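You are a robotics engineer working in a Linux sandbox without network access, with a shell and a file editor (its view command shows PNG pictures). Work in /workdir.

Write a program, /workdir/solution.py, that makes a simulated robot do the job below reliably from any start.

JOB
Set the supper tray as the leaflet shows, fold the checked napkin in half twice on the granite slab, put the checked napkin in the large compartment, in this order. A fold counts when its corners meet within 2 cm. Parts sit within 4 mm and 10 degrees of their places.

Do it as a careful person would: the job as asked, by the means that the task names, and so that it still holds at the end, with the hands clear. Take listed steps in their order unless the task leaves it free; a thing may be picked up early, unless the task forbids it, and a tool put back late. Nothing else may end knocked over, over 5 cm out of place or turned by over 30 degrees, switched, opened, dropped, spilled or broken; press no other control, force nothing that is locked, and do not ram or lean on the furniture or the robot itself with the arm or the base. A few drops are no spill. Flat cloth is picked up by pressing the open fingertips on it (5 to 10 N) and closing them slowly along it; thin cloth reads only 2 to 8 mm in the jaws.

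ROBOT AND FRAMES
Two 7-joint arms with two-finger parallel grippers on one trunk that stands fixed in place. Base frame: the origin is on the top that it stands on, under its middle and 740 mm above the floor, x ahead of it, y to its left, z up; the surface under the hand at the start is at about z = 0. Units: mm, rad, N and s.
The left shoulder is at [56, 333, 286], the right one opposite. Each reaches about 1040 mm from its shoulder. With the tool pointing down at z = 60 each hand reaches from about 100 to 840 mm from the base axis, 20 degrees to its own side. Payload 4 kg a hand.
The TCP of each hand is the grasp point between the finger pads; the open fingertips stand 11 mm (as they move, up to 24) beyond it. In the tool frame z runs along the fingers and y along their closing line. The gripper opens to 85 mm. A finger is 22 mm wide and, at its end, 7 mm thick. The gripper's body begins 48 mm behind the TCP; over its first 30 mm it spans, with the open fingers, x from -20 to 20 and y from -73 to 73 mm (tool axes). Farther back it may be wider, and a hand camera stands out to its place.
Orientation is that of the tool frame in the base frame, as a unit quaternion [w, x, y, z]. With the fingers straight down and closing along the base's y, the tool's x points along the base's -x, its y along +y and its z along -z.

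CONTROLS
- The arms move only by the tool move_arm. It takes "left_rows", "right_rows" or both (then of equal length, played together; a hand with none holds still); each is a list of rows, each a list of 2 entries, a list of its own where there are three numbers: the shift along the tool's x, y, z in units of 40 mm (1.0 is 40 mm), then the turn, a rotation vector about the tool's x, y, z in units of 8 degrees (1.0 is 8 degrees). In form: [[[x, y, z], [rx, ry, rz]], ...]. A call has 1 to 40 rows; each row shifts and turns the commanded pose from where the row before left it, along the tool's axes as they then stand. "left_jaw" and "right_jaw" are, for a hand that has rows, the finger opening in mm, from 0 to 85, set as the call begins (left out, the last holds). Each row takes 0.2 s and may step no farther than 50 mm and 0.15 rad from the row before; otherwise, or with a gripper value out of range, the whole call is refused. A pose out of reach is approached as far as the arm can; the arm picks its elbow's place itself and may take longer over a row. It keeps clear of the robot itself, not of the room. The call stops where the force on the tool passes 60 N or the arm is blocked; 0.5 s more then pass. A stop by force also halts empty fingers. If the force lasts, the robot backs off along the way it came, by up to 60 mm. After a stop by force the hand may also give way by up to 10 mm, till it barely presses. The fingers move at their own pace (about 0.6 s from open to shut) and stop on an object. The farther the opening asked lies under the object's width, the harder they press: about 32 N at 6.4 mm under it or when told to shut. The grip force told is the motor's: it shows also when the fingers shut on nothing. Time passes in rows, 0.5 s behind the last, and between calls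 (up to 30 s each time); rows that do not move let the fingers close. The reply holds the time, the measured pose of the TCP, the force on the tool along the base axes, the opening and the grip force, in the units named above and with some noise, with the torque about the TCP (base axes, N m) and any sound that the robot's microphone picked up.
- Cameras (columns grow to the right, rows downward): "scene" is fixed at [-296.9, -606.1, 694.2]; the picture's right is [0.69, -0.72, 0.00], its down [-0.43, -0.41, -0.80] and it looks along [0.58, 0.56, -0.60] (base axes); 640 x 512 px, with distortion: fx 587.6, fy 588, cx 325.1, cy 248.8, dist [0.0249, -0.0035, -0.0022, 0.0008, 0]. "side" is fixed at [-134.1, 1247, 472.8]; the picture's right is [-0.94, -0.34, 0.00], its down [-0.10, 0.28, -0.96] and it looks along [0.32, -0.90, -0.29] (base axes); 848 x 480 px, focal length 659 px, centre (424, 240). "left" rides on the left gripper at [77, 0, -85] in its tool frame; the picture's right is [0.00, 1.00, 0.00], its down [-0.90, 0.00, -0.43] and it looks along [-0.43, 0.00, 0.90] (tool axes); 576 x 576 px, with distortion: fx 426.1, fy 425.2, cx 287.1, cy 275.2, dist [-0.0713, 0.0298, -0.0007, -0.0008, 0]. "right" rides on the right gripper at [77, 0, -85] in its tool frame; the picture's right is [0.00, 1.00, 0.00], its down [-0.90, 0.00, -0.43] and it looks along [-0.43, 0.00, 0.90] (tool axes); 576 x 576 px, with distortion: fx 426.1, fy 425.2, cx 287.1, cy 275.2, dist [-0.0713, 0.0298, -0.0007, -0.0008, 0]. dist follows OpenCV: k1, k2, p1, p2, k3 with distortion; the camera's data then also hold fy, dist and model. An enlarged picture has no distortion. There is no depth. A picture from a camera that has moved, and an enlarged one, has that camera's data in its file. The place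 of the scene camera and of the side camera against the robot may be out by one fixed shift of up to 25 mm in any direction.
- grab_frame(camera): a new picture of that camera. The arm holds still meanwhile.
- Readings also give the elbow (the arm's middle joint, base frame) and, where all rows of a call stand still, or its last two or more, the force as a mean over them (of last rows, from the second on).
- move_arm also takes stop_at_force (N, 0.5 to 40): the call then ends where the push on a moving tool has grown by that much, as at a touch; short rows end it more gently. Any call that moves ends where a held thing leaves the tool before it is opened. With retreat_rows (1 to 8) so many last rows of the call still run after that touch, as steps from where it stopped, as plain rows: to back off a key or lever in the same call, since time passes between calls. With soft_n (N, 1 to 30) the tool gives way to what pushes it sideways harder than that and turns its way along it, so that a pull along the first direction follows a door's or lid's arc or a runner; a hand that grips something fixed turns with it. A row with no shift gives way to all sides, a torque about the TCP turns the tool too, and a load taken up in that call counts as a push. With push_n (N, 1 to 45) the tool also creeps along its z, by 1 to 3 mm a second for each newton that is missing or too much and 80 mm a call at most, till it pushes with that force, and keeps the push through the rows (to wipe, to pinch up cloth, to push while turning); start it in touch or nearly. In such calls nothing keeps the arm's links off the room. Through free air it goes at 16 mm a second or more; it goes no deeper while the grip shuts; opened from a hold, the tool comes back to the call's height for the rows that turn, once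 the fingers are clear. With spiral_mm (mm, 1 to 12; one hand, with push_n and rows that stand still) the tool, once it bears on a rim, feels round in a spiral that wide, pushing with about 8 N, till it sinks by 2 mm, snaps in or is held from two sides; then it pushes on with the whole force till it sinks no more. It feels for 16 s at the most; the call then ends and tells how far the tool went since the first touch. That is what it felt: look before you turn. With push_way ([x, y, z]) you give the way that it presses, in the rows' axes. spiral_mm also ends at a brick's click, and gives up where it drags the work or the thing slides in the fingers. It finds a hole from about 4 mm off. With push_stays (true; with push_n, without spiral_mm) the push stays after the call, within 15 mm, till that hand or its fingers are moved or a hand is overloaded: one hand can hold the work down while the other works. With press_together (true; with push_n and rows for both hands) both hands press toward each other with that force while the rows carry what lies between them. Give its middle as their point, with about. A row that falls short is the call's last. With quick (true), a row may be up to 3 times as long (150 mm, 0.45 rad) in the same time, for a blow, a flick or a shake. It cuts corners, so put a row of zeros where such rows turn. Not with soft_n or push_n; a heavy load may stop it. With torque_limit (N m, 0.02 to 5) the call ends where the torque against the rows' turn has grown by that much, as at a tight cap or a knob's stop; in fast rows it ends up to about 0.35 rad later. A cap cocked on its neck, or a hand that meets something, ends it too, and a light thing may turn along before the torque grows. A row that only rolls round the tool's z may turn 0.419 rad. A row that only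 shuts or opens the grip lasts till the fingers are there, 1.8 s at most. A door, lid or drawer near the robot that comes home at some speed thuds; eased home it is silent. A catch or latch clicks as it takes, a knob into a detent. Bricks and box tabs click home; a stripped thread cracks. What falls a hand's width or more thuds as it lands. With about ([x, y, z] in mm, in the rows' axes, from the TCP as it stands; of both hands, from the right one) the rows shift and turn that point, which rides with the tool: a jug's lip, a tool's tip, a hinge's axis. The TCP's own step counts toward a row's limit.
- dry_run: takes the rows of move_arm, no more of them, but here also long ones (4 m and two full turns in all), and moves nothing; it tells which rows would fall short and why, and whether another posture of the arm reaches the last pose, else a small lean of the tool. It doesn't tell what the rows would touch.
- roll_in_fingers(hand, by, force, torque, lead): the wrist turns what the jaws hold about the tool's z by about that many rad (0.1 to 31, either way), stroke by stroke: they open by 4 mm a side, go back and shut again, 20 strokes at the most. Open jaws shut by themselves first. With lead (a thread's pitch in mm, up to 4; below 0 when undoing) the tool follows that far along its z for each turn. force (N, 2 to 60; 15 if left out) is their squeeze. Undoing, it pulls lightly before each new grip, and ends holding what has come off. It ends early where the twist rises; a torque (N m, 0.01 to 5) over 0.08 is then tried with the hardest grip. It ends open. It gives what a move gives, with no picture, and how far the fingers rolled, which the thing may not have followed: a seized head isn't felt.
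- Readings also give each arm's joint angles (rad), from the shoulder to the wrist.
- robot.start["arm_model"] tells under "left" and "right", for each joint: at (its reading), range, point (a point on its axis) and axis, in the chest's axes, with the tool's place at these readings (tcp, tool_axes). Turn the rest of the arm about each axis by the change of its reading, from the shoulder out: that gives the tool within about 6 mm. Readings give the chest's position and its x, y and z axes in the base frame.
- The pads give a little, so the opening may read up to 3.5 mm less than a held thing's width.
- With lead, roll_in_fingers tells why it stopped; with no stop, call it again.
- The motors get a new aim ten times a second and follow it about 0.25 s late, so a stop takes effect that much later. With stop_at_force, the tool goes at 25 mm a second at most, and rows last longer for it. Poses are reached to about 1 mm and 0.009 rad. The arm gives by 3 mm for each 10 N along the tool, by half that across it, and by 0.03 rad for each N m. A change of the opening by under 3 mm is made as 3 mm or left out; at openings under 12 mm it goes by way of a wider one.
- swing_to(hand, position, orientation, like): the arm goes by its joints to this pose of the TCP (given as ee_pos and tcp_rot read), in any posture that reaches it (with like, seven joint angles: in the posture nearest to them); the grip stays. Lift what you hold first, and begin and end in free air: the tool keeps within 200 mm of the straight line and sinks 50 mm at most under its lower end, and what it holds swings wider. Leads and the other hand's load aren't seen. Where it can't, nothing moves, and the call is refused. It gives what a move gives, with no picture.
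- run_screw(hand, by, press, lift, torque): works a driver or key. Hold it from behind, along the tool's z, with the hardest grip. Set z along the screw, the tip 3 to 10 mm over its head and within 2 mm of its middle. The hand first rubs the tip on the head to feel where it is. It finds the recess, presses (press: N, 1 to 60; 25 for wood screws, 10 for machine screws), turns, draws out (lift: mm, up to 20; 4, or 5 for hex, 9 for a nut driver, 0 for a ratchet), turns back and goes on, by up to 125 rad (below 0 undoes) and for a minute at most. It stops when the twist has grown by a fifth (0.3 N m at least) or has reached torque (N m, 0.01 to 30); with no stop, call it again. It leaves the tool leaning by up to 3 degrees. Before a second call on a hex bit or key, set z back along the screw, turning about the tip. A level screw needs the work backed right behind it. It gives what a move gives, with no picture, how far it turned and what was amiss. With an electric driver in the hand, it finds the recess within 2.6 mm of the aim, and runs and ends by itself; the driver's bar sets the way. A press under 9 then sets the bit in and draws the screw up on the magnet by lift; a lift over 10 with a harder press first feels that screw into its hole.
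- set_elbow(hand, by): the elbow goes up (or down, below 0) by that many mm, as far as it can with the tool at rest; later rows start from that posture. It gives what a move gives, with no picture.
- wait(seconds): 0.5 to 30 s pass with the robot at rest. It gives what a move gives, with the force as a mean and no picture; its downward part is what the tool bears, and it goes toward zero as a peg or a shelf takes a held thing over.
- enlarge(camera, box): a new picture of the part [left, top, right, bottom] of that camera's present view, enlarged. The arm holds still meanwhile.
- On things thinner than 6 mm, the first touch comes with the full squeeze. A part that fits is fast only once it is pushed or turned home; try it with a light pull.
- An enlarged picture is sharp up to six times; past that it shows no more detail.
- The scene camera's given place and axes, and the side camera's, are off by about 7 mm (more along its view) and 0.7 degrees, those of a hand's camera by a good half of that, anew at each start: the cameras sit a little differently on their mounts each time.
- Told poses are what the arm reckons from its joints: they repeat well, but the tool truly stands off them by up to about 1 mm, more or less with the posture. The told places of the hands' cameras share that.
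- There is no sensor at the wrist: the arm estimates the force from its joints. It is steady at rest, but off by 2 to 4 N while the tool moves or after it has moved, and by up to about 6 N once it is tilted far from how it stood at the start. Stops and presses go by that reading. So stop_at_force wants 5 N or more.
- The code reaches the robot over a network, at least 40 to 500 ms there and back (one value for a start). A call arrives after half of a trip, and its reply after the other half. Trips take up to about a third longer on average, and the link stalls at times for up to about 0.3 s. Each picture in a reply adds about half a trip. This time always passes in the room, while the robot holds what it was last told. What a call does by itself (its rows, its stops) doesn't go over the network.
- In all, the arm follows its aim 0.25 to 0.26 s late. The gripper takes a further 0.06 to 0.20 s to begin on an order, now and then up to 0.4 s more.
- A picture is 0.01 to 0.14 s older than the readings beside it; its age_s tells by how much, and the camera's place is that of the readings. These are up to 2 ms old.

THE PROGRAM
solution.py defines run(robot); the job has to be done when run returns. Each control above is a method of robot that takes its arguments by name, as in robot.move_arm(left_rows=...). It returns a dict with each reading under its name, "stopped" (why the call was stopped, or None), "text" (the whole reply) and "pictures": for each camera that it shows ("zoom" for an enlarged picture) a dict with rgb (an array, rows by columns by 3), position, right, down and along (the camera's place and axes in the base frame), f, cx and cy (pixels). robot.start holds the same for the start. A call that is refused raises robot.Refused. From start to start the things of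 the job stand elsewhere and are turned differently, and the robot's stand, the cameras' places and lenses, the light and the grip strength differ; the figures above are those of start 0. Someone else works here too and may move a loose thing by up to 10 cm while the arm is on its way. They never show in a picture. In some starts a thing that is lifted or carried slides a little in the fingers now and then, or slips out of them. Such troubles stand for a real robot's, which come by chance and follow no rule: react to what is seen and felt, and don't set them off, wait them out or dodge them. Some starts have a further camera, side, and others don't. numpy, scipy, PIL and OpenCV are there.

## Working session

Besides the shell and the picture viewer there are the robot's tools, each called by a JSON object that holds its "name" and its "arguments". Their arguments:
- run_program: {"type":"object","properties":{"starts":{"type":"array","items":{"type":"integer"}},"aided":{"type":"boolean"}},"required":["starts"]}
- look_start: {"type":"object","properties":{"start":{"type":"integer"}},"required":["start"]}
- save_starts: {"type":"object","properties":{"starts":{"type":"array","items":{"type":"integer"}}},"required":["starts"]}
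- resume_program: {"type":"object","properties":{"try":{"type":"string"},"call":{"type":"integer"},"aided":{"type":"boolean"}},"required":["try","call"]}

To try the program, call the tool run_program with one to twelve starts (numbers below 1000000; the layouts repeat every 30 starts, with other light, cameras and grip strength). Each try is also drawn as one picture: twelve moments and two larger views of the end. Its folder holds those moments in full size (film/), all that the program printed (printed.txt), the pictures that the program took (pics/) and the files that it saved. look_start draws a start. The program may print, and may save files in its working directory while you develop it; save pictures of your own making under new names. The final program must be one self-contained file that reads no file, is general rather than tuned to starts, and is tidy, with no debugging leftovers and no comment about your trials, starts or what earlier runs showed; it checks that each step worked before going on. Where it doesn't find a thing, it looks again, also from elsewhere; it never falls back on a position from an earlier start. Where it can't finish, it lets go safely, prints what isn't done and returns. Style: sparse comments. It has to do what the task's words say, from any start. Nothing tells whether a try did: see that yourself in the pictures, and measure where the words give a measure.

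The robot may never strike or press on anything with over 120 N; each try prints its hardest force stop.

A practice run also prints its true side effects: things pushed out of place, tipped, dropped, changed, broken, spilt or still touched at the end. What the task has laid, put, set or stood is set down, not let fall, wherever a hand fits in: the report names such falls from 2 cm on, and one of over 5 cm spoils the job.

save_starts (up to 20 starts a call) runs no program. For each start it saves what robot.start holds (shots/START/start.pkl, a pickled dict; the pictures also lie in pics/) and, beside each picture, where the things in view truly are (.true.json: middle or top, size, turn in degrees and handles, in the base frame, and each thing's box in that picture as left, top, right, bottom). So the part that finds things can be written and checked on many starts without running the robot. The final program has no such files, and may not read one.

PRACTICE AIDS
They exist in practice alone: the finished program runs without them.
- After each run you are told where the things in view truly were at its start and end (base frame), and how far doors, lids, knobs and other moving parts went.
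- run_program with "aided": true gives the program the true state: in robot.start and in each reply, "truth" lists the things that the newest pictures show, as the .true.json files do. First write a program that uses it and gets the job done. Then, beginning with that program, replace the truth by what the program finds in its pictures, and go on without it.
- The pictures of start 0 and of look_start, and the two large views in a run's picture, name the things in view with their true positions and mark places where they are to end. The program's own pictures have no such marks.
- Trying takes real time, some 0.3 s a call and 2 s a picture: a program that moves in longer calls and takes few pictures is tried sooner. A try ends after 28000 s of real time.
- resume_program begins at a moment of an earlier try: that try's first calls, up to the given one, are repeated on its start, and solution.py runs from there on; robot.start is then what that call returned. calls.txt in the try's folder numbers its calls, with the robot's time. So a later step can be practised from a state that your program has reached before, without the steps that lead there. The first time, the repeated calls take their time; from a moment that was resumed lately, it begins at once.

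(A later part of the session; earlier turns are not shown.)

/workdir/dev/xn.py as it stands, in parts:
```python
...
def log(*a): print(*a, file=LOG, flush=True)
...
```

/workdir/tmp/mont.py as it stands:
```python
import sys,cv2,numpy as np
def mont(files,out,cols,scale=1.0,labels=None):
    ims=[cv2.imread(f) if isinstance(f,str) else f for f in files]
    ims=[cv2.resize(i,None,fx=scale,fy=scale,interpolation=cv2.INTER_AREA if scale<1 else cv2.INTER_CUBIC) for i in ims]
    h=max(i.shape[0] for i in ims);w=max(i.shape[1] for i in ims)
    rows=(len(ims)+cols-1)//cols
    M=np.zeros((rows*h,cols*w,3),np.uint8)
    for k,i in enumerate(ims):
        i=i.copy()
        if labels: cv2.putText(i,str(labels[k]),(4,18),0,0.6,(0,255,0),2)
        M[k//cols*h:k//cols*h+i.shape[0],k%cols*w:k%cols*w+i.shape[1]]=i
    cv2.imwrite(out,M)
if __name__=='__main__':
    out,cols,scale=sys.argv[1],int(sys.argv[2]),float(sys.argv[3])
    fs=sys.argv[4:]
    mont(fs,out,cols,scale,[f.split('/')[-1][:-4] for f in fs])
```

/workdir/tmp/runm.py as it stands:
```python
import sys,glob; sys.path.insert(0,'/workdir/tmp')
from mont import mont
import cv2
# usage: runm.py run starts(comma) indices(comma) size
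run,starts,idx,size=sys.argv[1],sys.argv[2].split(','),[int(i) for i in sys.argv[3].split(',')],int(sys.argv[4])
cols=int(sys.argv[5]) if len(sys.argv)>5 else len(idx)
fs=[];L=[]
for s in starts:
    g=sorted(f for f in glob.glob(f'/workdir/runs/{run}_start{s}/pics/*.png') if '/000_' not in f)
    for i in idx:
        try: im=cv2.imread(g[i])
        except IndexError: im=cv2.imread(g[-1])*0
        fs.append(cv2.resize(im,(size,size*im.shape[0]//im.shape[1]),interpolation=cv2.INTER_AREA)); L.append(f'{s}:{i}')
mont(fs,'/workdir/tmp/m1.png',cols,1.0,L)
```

{"name": "run_program", "arguments": {"starts": [4323,4353,4383,4413,4443,4473,4503,4533,4563,4593,4623,4653], "aided": true}}

```text
start 4323: the program ran to its end; ended at 164 s after 74 calls; force stops 0; side effects: none; picture: runs/020_start4323/film.png
truly, at the start (base frame, mm): soup cup middle [98.0, -72.0, 34.0], turned -141.0 degrees; soup cup cover middle [260.0, -11.0, 17.0], turned -125.0 degrees; salt pot middle [429.0, 120.0, 27.0], turned 133.0 degrees; pepper pot middle [475.0, 150.0, 27.0], turned -144.0 degrees; relish dish middle [401.0, -43.0, 16.0], turned -117.0 degrees; beech soup spoon middle [228.0, 78.0, 7.0], turned -80.0 degrees; checked napkin middle [371.0, -594.0, 8.0], its own corners [[209.0, -422.0, 9.0], [202.0, -746.0, 9.0], [525.0, -759.0, 9.0], [532.0, -436.0, 9.0]], 100% lying open; granite slab top [371.0, -593.0, 8.0], turned -91.0 degrees; large compartment top [301.0, -192.0, 6.0], turned -91.0 degrees; leaflet middle [646.0, -178.0, 133.0], turned -91.0 degrees; supper tray middle [357.0, -223.0, 9.0], turned -91.0 degrees
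truly, at the end (base frame, mm): soup cup middle [98.0, -72.0, 34.0], turned -141.0 degrees; soup cup cover middle [260.0, -11.0, 17.0], turned -125.0 degrees; salt pot middle [429.0, 120.0, 27.0], turned 133.0 degrees; pepper pot middle [475.0, 150.0, 27.0], turned -144.0 degrees; relish dish middle [401.0, -43.0, 16.0], turned -117.0 degrees; beech soup spoon middle [228.0, 78.0, 7.0], turned -80.0 degrees; checked napkin middle [330.0, -672.0, 14.0], its own corners [[218.0, -744.0, 9.0], [211.0, -711.0, 9.0], [473.0, -748.0, 9.0], [235.0, -718.0, 36.0]], 36% lying open; granite slab top [371.0, -593.0, 8.0], turned -91.0 degrees; large compartment top [301.0, -192.0, 6.0], turned -91.0 degrees

start 4353: the program ran to its end; ended at 161 s after 87 calls; force stops 0; side effects: none; picture: runs/020_start4353/film.png
truly, at the start (base frame, mm): soup cup middle [98.0, -72.0, 34.0], turned -141.0 degrees; soup cup cover middle [260.0, -11.0, 17.0], turned -125.0 degrees; salt pot middle [429.0, 120.0, 27.0], turned 133.0 degrees; pepper pot middle [475.0, 150.0, 27.0], turned -144.0 degrees; relish dish middle [401.0, -43.0, 16.0], turned -117.0 degrees; beech soup spoon middle [228.0, 78.0, 7.0], turned -80.0 degrees; checked napkin middle [371.0, -594.0, 8.0], its own corners [[209.0, -422.0, 9.0], [202.0, -746.0, 9.0], [525.0, -759.0, 9.0], [532.0, -436.0, 9.0]], 100% lying open; granite slab top [371.0, -593.0, 8.0], turned -91.0 degrees; large compartment top [301.0, -192.0, 6.0], turned -91.0 degrees; supper tray middle [357.0, -223.0, 9.0], turned -91.0 degrees; leaflet middle [646.0, -178.0, 133.0], turned -91.0 degrees; empanada middle [422.0, 271.0, 23.0], turned -88.0 degrees; empanada middle [340.0, 272.0, 23.0], turned -97.0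 degrees; walnut board middle [340.0, 272.0, 6.0], turned -91.0 degrees
truly, at the end (base frame, mm): soup cup middle [98.0, -72.0, 34.0], turned -141.0 degrees; soup cup cover middle [260.0, -11.0, 17.0], turned -125.0 degrees; salt pot middle [429.0, 120.0, 27.0], turned 133.0 degrees; pepper pot middle [475.0, 150.0, 27.0], turned -144.0 degrees; relish dish middle [401.0, -43.0, 16.0], turned -117.0 degrees; beech soup spoon middle [228.0, 78.0, 7.0], turned -80.0 degrees; checked napkin middle [270.0, -651.0, 14.0], its own corners [[199.0, -730.0, 9.0], [195.0, -717.0, 9.0], [271.0, -711.0, 27.0], [169.0, -703.0, 20.0]], 25% lying open; granite slab top [371.0, -593.0, 8.0], turned -91.0 degrees; large compartment top [301.0, -192.0, 6.0], turned -91.0 degrees
truly, parts that move: white pizza box left back ear turns from 90 (shut) to 0 (open) degrees: 0 at the start, 0 to 0 on the way, 0 at the end

start 4383: the program ran to its end; ended at 80 s after 40 calls; force stops 0; side effects: none; picture: runs/020_start4383/film.png
truly, at the start (base frame, mm): soup cup middle [98.0, -72.0, 34.0], turned -141.0 degrees; soup cup cover middle [260.0, -11.0, 17.0], turned -125.0 degrees; salt pot middle [429.0, 120.0, 27.0], turned 133.0 degrees; pepper pot middle [475.0, 150.0, 27.0], turned -144.0 degrees; relish dish middle [401.0, -43.0, 16.0], turned -117.0 degrees; beech soup spoon middle [228.0, 78.0, 7.0], turned -80.0 degrees; checked napkin middle [371.0, -594.0, 8.0], its own corners [[209.0, -422.0, 9.0], [202.0, -746.0, 9.0], [525.0, -759.0, 9.0], [532.0, -436.0, 9.0]], 100% lying open; granite slab top [371.0, -593.0, 8.0], turned -91.0 degrees; large compartment top [301.0, -192.0, 6.0], turned -91.0 degrees; supper tray middle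 [357.0, -223.0, 9.0], turned -91.0 degrees; leaflet middle [646.0, -178.0, 133.0], turned -91.0 degrees; empanada middle [422.0, 271.0, 23.0], turned -88.0 degrees; empanada middle [340.0, 272.0, 23.0], turned -97.0 degrees
truly, at the end (base frame, mm): soup cup middle [98.0, -72.0, 34.0], turned -141.0 degrees; soup cup cover middle [260.0, -11.0, 17.0], turned -125.0 degrees; salt pot middle [429.0, 120.0, 27.0], turned 133.0 degrees; pepper pot middle [475.0, 150.0, 27.0], turned -144.0 degrees; relish dish middle [401.0, -43.0, 16.0], turned -117.0 degrees; beech soup spoon middle [228.0, 78.0, 7.0], turned -80.0 degrees; checked napkin middle [441.0, -740.0, 9.0], its own corners [[263.0, -774.0, 9.0], [263.0, -768.0, 9.0], [572.0, -861.0, 1.0], [511.0, -737.0, 10.0]], 53% lying open; granite slab top [371.0, -593.0, 8.0], turned -91.0 degrees; large compartment top [301.0, -192.0, 6.0], turned -91.0 degrees

start 4413: the program ran to its end; ended at 100 s after 42 calls; force stops 0; side effects: none; picture: runs/020_start4413/film.png
truly, at the start (base frame, mm): soup cup middle [98.0, -72.0, 34.0], turned -141.0 degrees; soup cup cover middle [260.0, -11.0, 17.0], turned -125.0 degrees; salt pot middle [429.0, 120.0, 27.0], turned 133.0 degrees; pepper pot middle [475.0, 150.0, 27.0], turned -144.0 degrees; relish dish middle [401.0, -43.0, 16.0], turned -117.0 degrees; beech soup spoon middle [228.0, 78.0, 7.0], turned -80.0 degrees; checked napkin middle [371.0, -594.0, 8.0], its own corners [[209.0, -422.0, 9.0], [202.0, -746.0, 9.0], [525.0, -759.0, 9.0], [532.0, -436.0, 9.0]], 100% lying open; granite slab top [371.0, -593.0, 8.0], turned -91.0 degrees; large compartment top [301.0, -192.0, 6.0], turned -91.0 degrees; leaflet middle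 [646.0, -178.0, 133.0], turned -91.0 degrees; supper tray middle [357.0, -223.0, 9.0], turned -91.0 degrees
truly, at the end (base frame, mm): soup cup middle [98.0, -72.0, 34.0], turned -141.0 degrees; soup cup cover middle [260.0, -11.0, 17.0], turned -125.0 degrees; salt pot middle [429.0, 120.0, 27.0], turned 133.0 degrees; pepper pot middle [475.0, 150.0, 27.0], turned -144.0 degrees; relish dish middle [401.0, -43.0, 16.0], turned -117.0 degrees; beech soup spoon middle [228.0, 78.0, 7.0], turned -80.0 degrees; checked napkin middle [475.0, -749.0, 8.0], its own corners [[294.0, -781.0, 9.0], [296.0, -771.0, 9.0], [602.0, -867.0, 1.0], [569.0, -790.0, 9.0]], 53% lying open; granite slab top [371.0, -593.0, 8.0], turned -91.0 degrees; large compartment top [301.0, -192.0, 6.0], turned -91.0 degrees
truly, parts that move: white pizza box left back ear turns from 90 (shut) to 0 (open) degrees: 0 at the start, 0 to 0 on the way, 0 at the end

start 4443: the program ran to its end; ended at 95 s after 42 calls; force stops 0; side effects: none; picture: runs/020_start4443/film.png
truly, at the start (base frame, mm): soup cup middle [98.0, -72.0, 34.0], turned -141.0 degrees; soup cup cover middle [260.0, -11.0, 17.0], turned -125.0 degrees; salt pot middle [429.0, 120.0, 27.0], turned 133.0 degrees; pepper pot middle [475.0, 150.0, 27.0], turned -144.0 degrees; relish dish middle [401.0, -43.0, 16.0], turned -117.0 degrees; beech soup spoon middle [228.0, 78.0, 7.0], turned -80.0 degrees; checked napkin middle [371.0, -594.0, 8.0], its own corners [[209.0, -422.0, 9.0], [202.0, -746.0, 9.0], [525.0, -759.0, 9.0], [532.0, -436.0, 9.0]], 100% lying open; granite slab top [371.0, -593.0, 8.0], turned -91.0 degrees; large compartment top [301.0, -192.0, 6.0], turned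 -91.0 degrees; supper tray middle [357.0, -223.0, 9.0], turned -91.0 degrees; leaflet middle [646.0, -178.0, 133.0], turned -91.0 degrees; empanada middle [422.0, 271.0, 23.0], turned -88.0 degrees; empanada middle [340.0, 272.0, 23.0], turned -97.0 degrees; walnut board middle [340.0, 272.0, 6.0], turned -91.0 degrees; empanada middle [258.0, 273.0, 23.0], turned -86.0 degrees
truly, at the end (base frame, mm): soup cup middle [98.0, -72.0, 34.0], turned -141.0 degrees; soup cup cover middle [260.0, -11.0, 17.0], turned -125.0 degrees; salt pot middle [429.0, 120.0, 27.0], turned 133.0 degrees; pepper pot middle [475.0, 150.0, 27.0], turned -144.0 degrees; relish dish middle [401.0, -43.0, 16.0], turned -117.0 degrees; beech soup spoon middle [228.0, 78.0, 7.0], turned -80.0 degrees; checked napkin middle [434.0, -694.0, 10.0], its own corners [[260.0, -752.0, 10.0], [265.0, -762.0, 9.0], [586.0, -790.0, 2.0], [561.0, -760.0, 23.0]], 54% lying open; granite slab top [371.0, -593.0, 8.0], turned -91.0 degrees; large compartment top [301.0, -192.0, 6.0], turned -91.0 degrees
truly, parts that move: white pizza box left side turns from 90 (shut) to 0 (open) degrees: 0 at the start, 0 to 0 on the way, 0 at the end

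start 4473: the program ran to its end; ended at 109 s after 42 calls; force stops 0; side effects: none; picture: runs/020_start4473/film.png
truly, at the start (base frame, mm): soup cup middle [98.0, -72.0, 34.0], turned -141.0 degrees; soup cup cover middle [260.0, -11.0, 17.0], turned -125.0 degrees; salt pot middle [429.0, 120.0, 27.0], turned 133.0 degrees; pepper pot middle [475.0, 150.0, 27.0], turned -144.0 degrees; relish dish middle [401.0, -43.0, 16.0], turned -117.0 degrees; beech soup spoon middle [228.0, 78.0, 7.0], turned -80.0 degrees; checked napkin middle [371.0, -594.0, 8.0], its own corners [[209.0, -422.0, 9.0], [202.0, -746.0, 9.0], [525.0, -759.0, 9.0], [532.0, -436.0, 9.0]], 100% lying open; granite slab top [371.0, -593.0, 8.0], turned -91.0 degrees; large compartment top [301.0, -192.0, 6.0], turned -91.0 degrees; leaflet middle [646.0, -178.0, 133.0], turned -91.0 degrees; supper tray middle [357.0, -223.0, 9.0], turned -91.0 degrees
truly, at the end (base frame, mm): soup cup middle [98.0, -72.0, 34.0], turned -141.0 degrees; soup cup cover middle [260.0, -11.0, 17.0], turned -125.0 degrees; salt pot middle [429.0, 120.0, 27.0], turned 133.0 degrees; pepper pot middle [475.0, 150.0, 27.0], turned -144.0 degrees; relish dish middle [401.0, -43.0, 16.0], turned -117.0 degrees; beech soup spoon middle [228.0, 78.0, 7.0], turned -80.0 degrees; checked napkin middle [415.0, -739.0, 10.0], its own corners [[268.0, -800.0, 4.0], [259.0, -832.0, 1.0], [580.0, -795.0, 8.0], [542.0, -764.0, 23.0]], 52% lying open; granite slab top [371.0, -593.0, 8.0], turned -91.0 degrees; large compartment top [301.0, -192.0, 6.0], turned -91.0 degrees
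truly, parts that move: white pizza box right side turns from 90 (shut) to 0 (open) degrees: 0 at the start, 0 to 0 on the way, 0 at the end; white pizza box right back ear turns from 90 (shut) to 0 (open) degrees: 0 at the start, 0 to 0 on the way, 0 at the end; white pizza box left side turns from 90 (shut) to 0 (open) degrees: 0 at the start, 0 to 0 on the way, 0 at the end; white pizza box front wall turns from 90 (shut) to 0 (open) degrees: -0 at the start, -0 to -0 on the way, -0 at the end; white pizza box right front ear turns from 90 (shut) to 0 (open) degrees: -0 at the start, -0 to -0 on the way, -0 at the end

start 4503: the program ran to its end; ended at 89 s after 42 calls; force stops 0; side effects: none; picture: runs/020_start4503/film.png
truly, at the start (base frame, mm): soup cup middle [98.0, -72.0, 34.0], turned -141.0 degrees; soup cup cover middle [260.0, -11.0, 17.0], turned -125.0 degrees; salt pot middle [429.0, 120.0, 27.0], turned 133.0 degrees; pepper pot middle [475.0, 150.0, 27.0], turned -144.0 degrees; relish dish middle [401.0, -43.0, 16.0], turned -117.0 degrees; beech soup spoon middle [228.0, 78.0, 7.0], turned -80.0 degrees; checked napkin middle [371.0, -594.0, 8.0], its own corners [[209.0, -422.0, 9.0], [202.0, -746.0, 9.0], [525.0, -759.0, 9.0], [532.0, -436.0, 9.0]], 100% lying open; granite slab top [371.0, -593.0, 8.0], turned -91.0 degrees; large compartment top [301.0, -192.0, 6.0], turned -91.0 degrees; supper tray middle [357.0, -223.0, 9.0], turned -91.0 degrees; leaflet middle [646.0, -178.0, 133.0], turned -91.0 degrees; empanada middle [422.0, 271.0, 23.0], turned -88.0 degrees; empanada middle [340.0, 272.0, 23.0], turned -97.0 degrees; walnut board middle [340.0, 272.0, 6.0], turned -91.0 degrees; empanada middle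 [258.0, 273.0, 23.0], turned -86.0 degrees
truly, at the end (base frame, mm): soup cup middle [98.0, -72.0, 34.0], turned -141.0 degrees; soup cup cover middle [260.0, -11.0, 17.0], turned -125.0 degrees; salt pot middle [429.0, 120.0, 27.0], turned 133.0 degrees; pepper pot middle [475.0, 150.0, 27.0], turned -144.0 degrees; relish dish middle [401.0, -43.0, 16.0], turned -117.0 degrees; beech soup spoon middle [228.0, 78.0, 7.0], turned -80.0 degrees; checked napkin middle [437.0, -692.0, 10.0], its own corners [[268.0, -759.0, 10.0], [276.0, -775.0, 9.0], [595.0, -776.0, 1.0], [565.0, -750.0, 25.0]], 55% lying open; granite slab top [371.0, -593.0, 8.0], turned -91.0 degrees; large compartment top [301.0, -192.0, 6.0], turned -91.0 degrees
truly, parts that move: white pizza box left back ear turns from 90 (shut) to 0 (open) degrees: 0 at the start, 0 to 0 on the way, 0 at the end

start 4533: the program ran to its end; ended at 102 s after 49 calls; force stops 0; side effects: none; picture: runs/020_start4533/film.png
truly, at the start (base frame, mm): soup cup middle [98.0, -72.0, 34.0], turned -141.0 degrees; soup cup cover middle [260.0, -11.0, 17.0], turned -125.0 degrees; salt pot middle [429.0, 120.0, 27.0], turned 133.0 degrees; pepper pot middle [475.0, 150.0, 27.0], turned -144.0 degrees; relish dish middle [401.0, -43.0, 16.0], turned -117.0 degrees; beech soup spoon middle [228.0, 78.0, 7.0], turned -80.0 degrees; checked napkin middle [371.0, -594.0, 8.0], its own corners [[209.0, -422.0, 9.0], [202.0, -746.0, 9.0], [525.0, -759.0, 9.0], [532.0, -436.0, 9.0]], 100% lying open; granite slab top [371.0, -593.0, 8.0], turned -91.0 degrees; large compartment top [301.0, -192.0, 6.0], turned -91.0 degrees; supper tray middle [357.0, -223.0, 9.0], turned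 -91.0 degrees; leaflet middle [646.0, -178.0, 133.0], turned -91.0 degrees; empanada middle [422.0, 271.0, 23.0], turned -88.0 degrees; empanada middle [340.0, 272.0, 23.0], turned -97.0 degrees; walnut board middle [340.0, 272.0, 6.0], turned -91.0 degrees
truly, at the end (base frame, mm): soup cup middle [98.0, -72.0, 34.0], turned -141.0 degrees; soup cup cover middle [260.0, -11.0, 17.0], turned -125.0 degrees; salt pot middle [429.0, 120.0, 27.0], turned 133.0 degrees; pepper pot middle [475.0, 150.0, 27.0], turned -144.0 degrees; relish dish middle [401.0, -43.0, 16.0], turned -117.0 degrees; beech soup spoon middle [228.0, 78.0, 7.0], turned -80.0 degrees; checked napkin middle [428.0, -709.0, 10.0], its own corners [[252.0, -763.0, 9.0], [253.0, -753.0, 9.0], [570.0, -811.0, 6.0], [549.0, -778.0, 22.0]], 53% lying open; granite slab top [371.0, -593.0, 8.0], turned -91.0 degrees; large compartment top [301.0, -192.0, 6.0], turned -91.0 degrees
truly, parts that move: white pizza box left back ear turns from 90 (shut) to 0 (open) degrees: 0 at the start, 0 to 0 on the way, 0 at the end

start 4563: the program ran to its end; ended at 89 s after 32 calls; force stops 0; side effects: none; picture: runs/020_start4563/film.png
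truly, at the start (base frame, mm): soup cup middle [98.0, -72.0, 34.0], turned -141.0 degrees; soup cup cover middle [260.0, -11.0, 17.0], turned -125.0 degrees; salt pot middle [429.0, 120.0, 27.0], turned 133.0 degrees; pepper pot middle [475.0, 150.0, 27.0], turned -144.0 degrees; relish dish middle [401.0, -43.0, 16.0], turned -117.0 degrees; beech soup spoon middle [228.0, 78.0, 7.0], turned -80.0 degrees; checked napkin middle [371.0, -594.0, 8.0], its own corners [[209.0, -422.0, 9.0], [202.0, -746.0, 9.0], [525.0, -759.0, 9.0], [532.0, -436.0, 9.0]], 100% lying open; granite slab top [371.0, -593.0, 8.0], turned -91.0 degrees; large compartment top [301.0, -192.0, 6.0], turned -91.0 degrees; supper tray middle [357.0, -223.0, 9.0], turned -91.0 degrees; leaflet middle [646.0, -178.0, 133.0], turned -91.0 degrees
truly, at the end (base frame, mm): soup cup middle [98.0, -72.0, 34.0], turned -141.0 degrees; soup cup cover middle [260.0, -11.0, 17.0], turned -125.0 degrees; salt pot middle [429.0, 120.0, 27.0], turned 133.0 degrees; pepper pot middle [475.0, 150.0, 27.0], turned -144.0 degrees; relish dish middle [401.0, -43.0, 16.0], turned -117.0 degrees; beech soup spoon middle [228.0, 78.0, 7.0], turned -80.0 degrees; checked napkin middle [460.0, -718.0, 9.0], its own corners [[284.0, -771.0, 10.0], [286.0, -767.0, 9.0], [602.0, -820.0, 1.0], [576.0, -780.0, 31.0]], 53% lying open; granite slab top [371.0, -593.0, 8.0], turned -91.0 degrees; large compartment top [301.0, -192.0, 6.0], turned -91.0 degrees

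start 4593: the program ran to its end; ended at 97 s after 44 calls; force stops 0; side effects: none; picture: runs/020_start4593/film.png
truly, at the start (base frame, mm): soup cup middle [98.0, -72.0, 34.0], turned -141.0 degrees; soup cup cover middle [260.0, -11.0, 17.0], turned -125.0 degrees; salt pot middle [429.0, 120.0, 27.0], turned 133.0 degrees; pepper pot middle [475.0, 150.0, 27.0], turned -144.0 degrees; relish dish middle [401.0, -43.0, 16.0], turned -117.0 degrees; beech soup spoon middle [228.0, 78.0, 7.0], turned -80.0 degrees; checked napkin middle [371.0, -594.0, 8.0], its own corners [[209.0, -422.0, 9.0], [202.0, -746.0, 9.0], [525.0, -759.0, 9.0], [532.0, -436.0, 9.0]], 100% lying open; granite slab top [371.0, -593.0, 8.0], turned -91.0 degrees; large compartment top [301.0, -192.0, 6.0], turned -91.0 degrees; leaflet middle [646.0, -178.0, 133.0], turned -91.0 degrees; supper tray middle [357.0, -223.0, 9.0], turned -91.0 degrees; empanada middle [422.0, 271.0, 23.0], turned -88.0 degrees
truly, at the end (base frame, mm): soup cup middle [98.0, -72.0, 34.0], turned -141.0 degrees; soup cup cover middle [260.0, -11.0, 17.0], turned -125.0 degrees; salt pot middle [429.0, 120.0, 27.0], turned 133.0 degrees; pepper pot middle [475.0, 150.0, 27.0], turned -144.0 degrees; relish dish middle [401.0, -43.0, 16.0], turned -117.0 degrees; beech soup spoon middle [228.0, 78.0, 7.0], turned -80.0 degrees; checked napkin middle [454.0, -748.0, 8.0], its own corners [[271.0, -763.0, 9.0], [275.0, -743.0, 9.0], [567.0, -875.0, 1.0], [551.0, -796.0, 8.0]], 52% lying open; granite slab top [371.0, -593.0, 8.0], turned -91.0 degrees; large compartment top [301.0, -192.0, 6.0], turned -91.0 degrees
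truly, parts that move: white pizza box back wall turns from 90 (shut) to 0 (open) degrees: -0 at the start, -0 to -0 on the way, -0 at the end; white pizza box lid turns from 90 (shut) to 0 (open) degrees: 0 at the start, 0 to 0 on the way, 0 at the end; white pizza box left side turns from 90 (shut) to 0 (open) degrees: 0 at the start, 0 to 0 on the way, 0 at the end; white pizza box right lid wing turns from 90 (shut) to 0 (open) degrees: 0 at the start, 0 to 0 on the way, 0 at the end; white pizza box right back ear turns from 90 (shut) to 0 (open) degrees: 0 at the start, 0 to 0 on the way, 0 at the end; white pizza box lid flap turns from 90 (shut) to 0 (open) degrees: 0 at the start, 0 to 0 on the way, 0 at the end

start 4623: the program ran to its end; ended at 126 s after 50 calls; force stops 0; side effects: none; picture: runs/020_start4623/film.png
truly, at the start (base frame, mm): soup cup middle [98.0, -72.0, 34.0], turned -141.0 degrees; soup cup cover middle [260.0, -11.0, 17.0], turned -125.0 degrees; salt pot middle [429.0, 120.0, 27.0], turned 133.0 degrees; pepper pot middle [475.0, 150.0, 27.0], turned -144.0 degrees; relish dish middle [401.0, -43.0, 16.0], turned -117.0 degrees; beech soup spoon middle [228.0, 78.0, 7.0], turned -80.0 degrees; checked napkin middle [371.0, -594.0, 8.0], its own corners [[209.0, -422.0, 9.0], [202.0, -746.0, 9.0], [525.0, -759.0, 9.0], [532.0, -436.0, 9.0]], 100% lying open; granite slab top [371.0, -593.0, 8.0], turned -91.0 degrees; large compartment top [301.0, -192.0, 6.0], turned -91.0 degrees; leaflet middle [646.0, -178.0, 133.0], turned -91.0 degrees; supper tray middle [357.0, -223.0, 9.0], turned -91.0 degrees; empanada middle [422.0, 271.0, 23.0], turned -88.0 degrees
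truly, at the end (base frame, mm): soup cup middle [98.0, -72.0, 34.0], turned -141.0 degrees; soup cup cover middle [260.0, -11.0, 17.0], turned -125.0 degrees; salt pot middle [429.0, 120.0, 27.0], turned 133.0 degrees; pepper pot middle [475.0, 150.0, 27.0], turned -144.0 degrees; relish dish middle [401.0, -43.0, 16.0], turned -117.0 degrees; beech soup spoon middle [228.0, 78.0, 7.0], turned -80.0 degrees; checked napkin middle [455.0, -728.0, 11.0], its own corners [[323.0, -779.0, 12.0], [376.0, -885.0, 1.0], [624.0, -680.0, 1.0], [604.0, -712.0, 25.0]], 49% lying open; granite slab top [371.0, -593.0, 8.0], turned -91.0 degrees; large compartment top [301.0, -192.0, 6.0], turned -91.0 degrees
truly, parts that move: white pizza box back wall turns from 90 (shut) to 0 (open) degrees: -0 at the start, -0 to -0 on the way, -0 at the end; white pizza box left back ear turns from 90 (shut) to 0 (open) degrees: 0 at the start, 0 to 0 on the way, 0 at the end; white pizza box lid turns from 90 (shut) to 0 (open) degrees: 0 at the start, 0 to 0 on the way, 0 at the end; white pizza box left lid wing turns from 90 (shut) to 0 (open) degrees: 0 at the start, 0 to 0 on the way, 0 at the end; white pizza box left side turns from 90 (shut) to 0 (open) degrees: 0 at the start, 0 to 0 on the way, 0 at the end

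start 4653: the program ran to its end; ended at 165 s after 74 calls; force stops 0; side effects: none; picture: runs/020_start4653/film.png
truly, at the start (base frame, mm): soup cup middle [98.0, -72.0, 34.0], turned -141.0 degrees; soup cup cover middle [260.0, -11.0, 17.0], turned -125.0 degrees; salt pot middle [429.0, 120.0, 27.0], turned 133.0 degrees; pepper pot middle [475.0, 150.0, 27.0], turned -144.0 degrees; relish dish middle [401.0, -43.0, 16.0], turned -117.0 degrees; beech soup spoon middle [228.0, 78.0, 7.0], turned -80.0 degrees; checked napkin middle [371.0, -594.0, 8.0], its own corners [[209.0, -422.0, 9.0], [202.0, -746.0, 9.0], [525.0, -759.0, 9.0], [532.0, -436.0, 9.0]], 100% lying open; granite slab top [371.0, -593.0, 8.0], turned -91.0 degrees; large compartment top [301.0, -192.0, 6.0], turned -91.0 degrees; leaflet middle [646.0, -178.0, 133.0], turned -91.0 degrees; supper tray middle [357.0, -223.0, 9.0], turned -91.0 degrees; empanada middle [422.0, 271.0, 23.0], turned -88.0 degrees
truly, at the end (base frame, mm): soup cup middle [98.0, -72.0, 34.0], turned -141.0 degrees; soup cup cover middle [260.0, -11.0, 17.0], turned -125.0 degrees; salt pot middle [429.0, 120.0, 27.0], turned 133.0 degrees; pepper pot middle [475.0, 150.0, 27.0], turned -144.0 degrees; relish dish middle [401.0, -43.0, 16.0], turned -117.0 degrees; beech soup spoon middle [228.0, 78.0, 7.0], turned -80.0 degrees; checked napkin middle [310.0, -204.0, 17.0], its own corners [[391.0, -263.0, 18.0], [374.0, -204.0, 7.0], [387.0, -298.0, 19.0], [382.0, -301.0, 16.0]], 26% lying open; granite slab top [371.0, -593.0, 8.0], turned -91.0 degrees; large compartment top [301.0, -192.0, 6.0], turned -91.0 degrees; supper tray middle [357.0, -223.0, 9.0], turned -91.0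 degrees; leaflet middle [646.0, -178.0, 133.0], turned -91.0 degrees
truly, parts that move: white pizza box back wall turns from 90 (shut) to 0 (open) degrees: -0 at the start, -0 to -0 on the way, -0 at the end; white pizza box lid turns from 90 (shut) to 0 (open) degrees: 0 at the start, 0 to 0 on the way, 0 at the end; white pizza box right lid wing turns from 90 (shut) to 0 (open) degrees: 0 at the start, 0 to 0 on the way, 0 at the end; white pizza box left side turns from 90 (shut) to 0 (open) degrees: 0 at the start, 0 to 0 on the way, 0 at the end; white pizza box right back ear turns from 90 (shut) to 0 (open) degrees: 0 at the start, 0 to 0 on the way, 0 at the end; white pizza box lid flap turns from 90 (shut) to 0 (open) degrees: 0 at the start, 0 to 0 on the way, 0 at the end
```

```bash
cd /workdir; cat > tmp/s4.sh <<'E'
#!/bin/bash
# s4.sh RUN regex-of-tags : compact LOC lines
cd /workdir; for d in runs/$1_*; do echo "== ${d##*start} $(grep -m1 '^LOC variant' $d/log.txt | cut -c13-)"; grep -E "^LOC ($2)" $d/log.txt | cut -c5- | sed -E "s/[{}']//g; s/, /,/g; s/: /=/g; s/\],\[/ /g; s/\.0//g"; done
E
chmod +x tmp/s4.sh; tmp/s4.sh 020 "shut|one|rub|two|sec|lifted|c-|slip|unre|kept"
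```

```text
== 4323 (74, 36, 0, 0, 0, -15)
shut [[18,-11 317,-11 -14,305 308,313]] top 23 [32,-316] [9,-324] sp 457 gap=1.9,t=38
one [[-11,304 300,330 -16,304 307,313]] top 26 [5,0] [-7,18] sp 323 
rub [[-5,306 309,316 -9,307 313,299]] top 25 [4,-1] [-5,17] sp 322 j=1,ear=False,f=5,back=45
rub [[-10,307 304,317 -15,308 308,301]] top 26 [5,-1] [-5,17] sp 323 j=0,ear=False,f=5,back=45
rub [[-5,309 309,304 -10,310 312,287]] top 25 [5,-1] [-3,17] sp 323 j=1,ear=False,f=5,back=45
rub [[-10,309 304,306 -14,310 308,290]] top 26 [4,-1] [-4,17] sp 322 j=0,ear=False,f=5,back=45
second (45,40,-1,0,0,1.4,7)
shut [[7,1 -29,301 5,10 -1,315]] top 25 [2,-9] [-28,-14] sp 313 gap=2.9,t=22
lifted [52,9,9,9]
second (45,44,-3,0,1,2,12)
shut [[20,3 -30,303 6,13 3,318]] top 28 [14,-10] [-33,-15] sp 315 gap=1.9,t=22
lifted [47,9,19,9]
two [[-3,298 -30,313 -10,58 2,323]] top 41 [8,240] [-32,-10] sp 264 
== 4353 (74, 36, 0, 0, 0, -8)
shut [[19,-12 317,-11 -16,304 307,313]] top 23 [35,-316] [10,-324] sp 458 gap=2,t=38
one [[-13,301 297,327 -17,304 307,313]] top 27 [4,-3] [-10,15] sp 324 
rub [[-2,305 309,313 -6,308 316,298]] top 26 [4,-3] [-8,15] sp 322 j=1,ear=False,f=8,back=45
rub [[-7,309 304,314 -12,312 311,300]] top 26 [4,-3] [-8,15] sp 323 j=0,ear=False,f=8,back=45
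rub [[1,312 312,300 -2,315 320,286]] top 26 [3,-3] [-8,14] sp 322 j=1,ear=False,f=8,back=45
rub [[-3,315 308,302 -7,319 315,287]] top 26 [4,-4] [-7,15] sp 323 j=0,ear=False,f=8,back=45
second (45,44,-3,0,1,2,7)
shut [[6,26 -14,319 6,21 0,325]] top 25 [0,5] [-13,-6] sp 304 gap=2.4,t=22
lifted [44,9,9,9]
second (45,48,-4,0,1,2.8,7)
shut [[7,28 -15,302 -1,38 -2,309]] top 40 [8,-10] [-13,-7] sp 280 gap=2,t=22
lifted [47,9,9,9]
second (45,40,-1,0,0,1.4,7)
shut [[13,7 -12,267 10,7 1,272]] top 36 [3,0] [-13,-5] sp 265 gap=2.4,t=22
lifted [43,9,26,9]
two [[4,306 -18,272 11,204 -6,278]] top 40 [-7,102] [-12,-6] sp 102 
== 4383 (84, 38, 0, 0, 1, -8)
shut [[23,1 313,-4 -8,319 315,319]] top 23 [31,-318] [-2,-323] sp 455 gap=3.2,t=38
one [[78,221 305,327 -14,328 309,320]] top 25 [92,-107] [-4,7] sp 323 
rub [[81,220 311,321 -9,328 314,314]] top 25 [90,-108] [-2,7] sp 323 j=1,ear=False,f=5,back=90
rub [[7,304 251,356 -63,421 252,349]] top 24 [70,-117] [-1,7] sp 323 j=0,ear=True,f=5,back=90
rub [[8,302 254,349 -58,423 254,343]] top 24 [66,-121] [0,6] sp 322 j=1,ear=False,f=5,back=90
unreachable rub
rub [[8,302 254,349 -58,423 254,343]] top 24 [66,-121] [0,6] sp 322 j=0,ear=True,f=5,back=90
== 4413 (30, 42, -1, 35, 0, -15)
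shut [[11,17 307,-18 -20,306 302,305]] top 31 [32,-290] [5,-323] sp 460 gap=2,t=22
one [[32,242 295,317 -26,310 297,307]] top 25 [58,-69] [-2,10] sp 323 
rub [[33,241 300,307 -23,311 300,297]] top 25 [55,-71] [0,10] sp 323 j=1,ear=False,f=8,back=90
rub [[-14,295 257,336 -63,371 257,325]] top 25 [49,-76] [0,11] sp 323 j=0,ear=True,f=8,back=90
rub [[-14,294 259,327 -59,372 259,315]] top 25 [45,-78] [1,11] sp 322 j=1,ear=False,f=8,back=90
rub [[-52,352 223,355 -89,428 221,345]] top 25 [36,-75] [2,10] sp 320 j=0,ear=True,f=8,back=90
== 4443 (0, 44, 0, 45, 0, -12)
shut [[14,15 307,-16 -21,308 302,307]] top 22 [36,-294] [5,-323] sp 461 gap=2,t=14
one [[3,287 301,298 -28,315 296,310]] top 25 [30,-28] [6,-12] sp 329 
rub [[3,287 301,299 -28,315 296,310]] top 25 [30,-28] [5,-11] sp 329 j=1,ear=False,f=5,back=45
rub [[-16,303 282,309 -47,330 276,320]] top 25 [31,-28] [5,-11] sp 329 j=0,ear=True,f=5,back=45
rub [[-17,303 275,320 -47,330 270,329]] top 25 [30,-28] [5,-9] sp 322 j=1,ear=False,f=5,back=45
rub [[-43,322 258,327 -69,351 253,337]] top 25 [26,-29] [5,-10] sp 328 j=0,ear=True,f=5,back=45
== 4473 (0, 44, 6, 45, 0, -12)
shut [[14,17 308,-15 -19,309 303,308]] top 22 [34,-293] [5,-323] sp 460 gap=2,t=14
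one [[4,283 284,274 -24,313 300,309]] top 32 [27,-30] [-15,-36] sp 323 
rub [[14,285 295,312 -16,311 305,348]] top 32 [30,-26] [-10,-35] sp 323 j=1,ear=False,f=8,back=45
rub [[-6,301 270,319 -40,333 282,355]] top 30 [34,-32] [-11,-36] sp 323 j=0,ear=True,f=8,back=45
rub [[5,305 279,359 -32,333 285,391]] top 28 [37,-27] [-7,-31] sp 323 j=1,ear=False,f=8,back=45
rub [[-24,327 248,375 -64,357 256,407]] top 26 [39,-29] [-8,-32] sp 323 j=0,ear=True,f=8,back=45
== 4503 (0, 52, -4, 45, 0, -12)
shut [[16,14 304,-18 -23,306 299,306]] top 22 [40,-293] [5,-324] sp 460 gap=2.1,t=14
one [[-5,294 291,297 -39,319 284,314]] top 25 [34,-25] [8,-17] sp 330 
rub [[-7,293 284,310 -42,317 274,326]] top 25 [35,-25] [10,-17] sp 325 j=1,ear=False,f=5,back=90
rub [[-40,312 259,319 -71,338 252,335]] top 26 [31,-27] [8,-17] sp 330 j=0,ear=True,f=5,back=90
rub [[-44,310 250,335 -77,336 241,350]] top 25 [32,-26] [9,-15] sp 326 j=1,ear=False,f=5,back=90
rub [[-47,312 250,334 -78,337 241,350]] top 25 [31,-25] [9,-16] sp 327 j=0,ear=True,f=5,back=90
== 4533 (0, 44, 0, 45, 1, -12)
shut [[27,27 318,-6 -12,317 312,318]] top 21 [39,-290] [6,-324] sp 461 gap=2,t=14
one [[11,293 306,330 -16,322 307,320]] top 25 [27,-29] [-1,10] sp 323 
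rub [[13,293 309,322 -13,323 310,312]] top 24 [26,-30] [0,10] sp 322 j=1,ear=False,f=8,back=90
rub [[-10,315 287,333 -35,347 287,323]] top 25 [25,-32] [0,10] sp 323 j=0,ear=True,f=8,back=90
rub [[-9,315 289,325 -33,347 289,315]] top 24 [24,-32] [1,10] sp 323 j=1,ear=False,f=8,back=90
rub [[-32,341 266,339 -54,373 265,329]] top 24 [22,-32] [1,10] sp 322 j=0,ear=True,f=8,back=90
== 4563 (0, 40, 12, 45, 0, -12)
shut [[12,14 308,-15 -19,309 303,308]] top 20 [32,-296] [5,-323] sp 460 gap=1.9,t=14
one [[15,276 300,314 -26,316 298,310]] top 31 [41,-40] [2,4] sp 325 
rub [[-21,308 266,330 -58,349 264,326]] top 33 [37,-40] [2,4] sp 324 j=0,ear=True,f=5,back=45
rub [[-58,342 233,345 -87,381 231,341]] top 31 [29,-39] [2,4] sp 321 j=0,ear=True,f=5,back=45
== 4593 (45, 40, -1, 22, 0, -8)
shut [[14,1 312,-15 -18,305 305,309]] top 25 [32,-305] [7,-324] sp 459 gap=2.3,t=22
one [[32,232 297,330 -20,306 303,309]] top 25 [52,-75] [-6,21] sp 323 
rub [[33,232 304,311 -13,309 309,291]] top 25 [46,-77] [-5,21] sp 322 j=1,ear=False,f=8,back=45
rub [[-8,292 270,337 -45,372 272,315]] top 25 [38,-80] [-2,22] sp 321 j=0,ear=True,f=8,back=45
rub [[-8,291 274,316 -38,375 273,295]] top 25 [31,-84] [0,21] sp 321 j=1,ear=False,f=8,back=45
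rub [[-35,359 247,338 -54,437 243,318]] top 25 [19,-78] [3,20] sp 320 j=0,ear=True,f=8,back=45
== 4623 (20, 66, 0, 45, 'S', -12)
shut [[5,8 312,-9 -21,299 302,316]] top 29 [26,-291] [10,-325] sp 453 gap=6.8,t=14
one [[-13,325 243,206 -56,321 267,331]] top 35 [43,4] [-24,-125] sp 323 
rub [[-11,325 267,306 -48,306 251,427]] top 35 [37,19] [16,-121] sp 322 j=1,ear=True,f=5,back=90
rub [[-48,308 232,289 -85,290 213,410]] top 35 [36,19] [18,-120] sp 321 j=0,ear=False,f=5,back=90
rub [[-51,304 223,375 -76,272 167,482]] top 33 [25,32] [56,-107] sp 321 j=1,ear=True,f=5,back=90
rub [[-84,273 194,352 -102,240 136,455]] top 31 [19,33] [58,-104] sp 321 j=0,ear=False,f=5,back=90
== 4653 (74, 38, -1, 10, 0, -8)
shut [[14,0 318,-12 -15,305 307,312]] top 36 [29,-305] [11,-324] sp 459 gap=2.3,t=38
one [[-10,302 299,328 -18,302 305,310]] top 25 [8,-1] [-6,18] sp 323 
rub [[-1,303 309,311 -9,304 314,293]] top 26 [8,-1] [-5,18] sp 322 j=1,ear=False,f=8,back=90
rub [[-9,305 302,309 -17,306 306,292]] top 25 [8,-1] [-4,18] sp 323 j=0,ear=False,f=8,back=90
rub [[-1,306 310,292 -8,307 313,274]] top 25 [7,-1] [-4,18] sp 323 j=1,ear=False,f=8,back=90
rub [[-9,308 302,291 -16,309 305,273]] top 25 [7,-1] [-4,18] sp 323 j=0,ear=False,f=8,back=90
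second (20,66,0,45,S,0,9)
shut [[6,6 -24,306 3,4 -7,311]] top 33 [3,2] [-17,-5] sp 307 gap=2.1,t=38
lifted [54,9,33,9]
two [[-22,314 -43,314 -27,300 -27,321]] top 48 [5,14] [-16,-7] sp 21 
c-shut [[-24,312 -24,310 -30,309 -31,310]] top 54 [6,3] [7,0] sp 7 gap=6
lifted [209,197,219,9]
c-held [[446,231 449,233 448,228 510,241]] top 57 [-1,3] [-61,-8] sp 65 
c-end [[416,218 455,215 419,214 510,241]] top 43 [-4,4] [-56,-26] sp 97 off=[10,-11]
```

```bash
cd /workdir; python3 tmp/runm.py 020 4653 4,5,7,8,9,10 500 3; grep -E "c-shut|c-held|c-end|\"two|\"shut" runs/020_start4653/rec.jsonl | cut -c1-200; grep -B12 -A1 "LOC c-shut" runs/020_start4653/log.txt | cut -c1-170
```

```text
{"kind": "shut", "K": [[14.0, -0.4, 19.0], [317.8, -12.2, 9.0], [-15.2, 304.6, 9.0], [306.8, 311.6, 9.0]], "gap": 2.3, "t": 38}
{"kind": "shut", "K": [[6.2, 6.0, 21.0], [-23.6, 306.0, 9.0], [3.5, 3.6, 8.0], [-7.1, 310.5, 9.0]], "gap": 2.1, "t": 38}
{"kind": "two", "K": [[-21.8, 314.3, 38.0], [-43.0, 314.1, 9.0], [-26.8, 300.4, 46.0], [-26.8, 320.6, 9.0]]}
{"kind": "c-shut", "K": [[-24.5, 311.9, 43.0], [-24.2, 309.9, 31.0], [-30.1, 309.0, 52.0], [-31.3, 309.8, 9.0]], "gap": 6.0}
{"kind": "c-held", "K": [[446.1, 231.2, 46.0], [449.0, 232.6, 35.0], [447.6, 228.4, 57.0], [510.4, 241.0, 7.0]]}
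{"kind": "c-end", "K": [[415.7, 218.4, 16.0], [454.7, 215.3, 18.0], [419.4, 214.0, 19.0], [510.4, 241.0, 7.0]], "off": [10.0, -11.0]}
120.3 move_arm right {'right_rows': 4} -> [227.5, -717.8, 133.2] F [-0.9, 0.4, -2.1] T [0.29, -0.17, -0.04] gap 22.1 0.0 q [-2.08, 1.09, -1.25, 1.6, 0.53, 1.24, 1.58]  re
124.0 move_arm right {'right_rows': 11, 'right_jaw': 85.0} -> [312.3, -715.5, 291.9] F [-0.9, 1.0, -0.9] T [0.09, -0.16, -0.11] gap 85.3 0.0 q [-1.63, 0.89, -1.38, 1.19, 
PIC two size [135.4 160.2] whole True
LOC two [[-22, 314], [-43, 314], [-27, 300], [-27, 321]] top 48 [5, 14] [-16, -7] sp 21 
132.6 move_arm right {'right_rows': 36, 'right_jaw': 60.0} -> [227.8, -721.9, 83.4] F [-1.2, 1.0, -0.1] T [0.03, -0.3, -0.02] gap 60.3 0.1 q [-1.32, 0.59, -0.22, 1.88, 0.
134.0 move_arm right {'right_rows': 4, 'right_jaw': 60.0} -> [227.0, -720.9, 28.3] F [0.1, 1.3, 1.7] T [0.0, -0.01, 0.0] gap 60.3 0.1 q [-1.3, 0.7, -0.18, 1.92, 0.22, 0.5
135.3 move_arm right {'right_rows': 3, 'push_n': 9} -> [227.6, -721.4, 27.5] F [-0.4, 1.9, 9.2] T [0.17, -0.06, -0.07] gap 61.1 1.7 q [-1.3, 0.71, -0.18, 1.92, 0.22, 0.54
136.9 move_arm right {'right_rows': 2, 'push_n': 9, 'right_jaw': 48.0} -> [227.2, -722.1, 30.5] F [-1.1, 3.7, 11.4] T [0.09, -0.05, -0.1] gap 46.8 3.1 q [-1.3, 0.7, -0.18
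137.9 move_arm right {'right_rows': 2, 'push_n': 9, 'right_jaw': 36.0} -> [227.3, -721.9, 31.9] F [-1.5, 2.4, 9.2] T [0.22, 0.0, -0.13] gap 35.9 2.3 q [-1.29, 0.7, -0.18,
139.6 move_arm right {'right_rows': 2, 'push_n': 9, 'right_jaw': 24.0} -> [227.1, -722.3, 32.8] F [-1.9, 2.8, 11.4] T [0.04, 0.02, -0.18] gap 24.4 2.2 q [-1.3, 0.7, -0.18
145.4 move_arm right {'right_rows': 2, 'push_n': 9, 'right_jaw': 0.0} -> [227.1, -721.9, 33.3] F [-0.7, 2.8, 10.3] T [0.14, -0.03, -0.09] gap 6.0 8.2 q [-1.3, 0.7, -0.18,
pinched 6.0
LOC c-shut [[-24, 312], [-24, 310], [-30, 309], [-31, 310]] top 54 [6, 3] [7, 0] sp 7 {'gap': 6.0}
148.0 move_arm right {'right_rows': 8} -> [278.0, -670.7, 199.6] F [-0.8, 0.3, -0.5] T [0.12, -0.03, -0.04] gap 3.9 3.0 q [-1.2, 0.36, -0.25, 1.8, 0.1, 0.99, -1.45]  real
```

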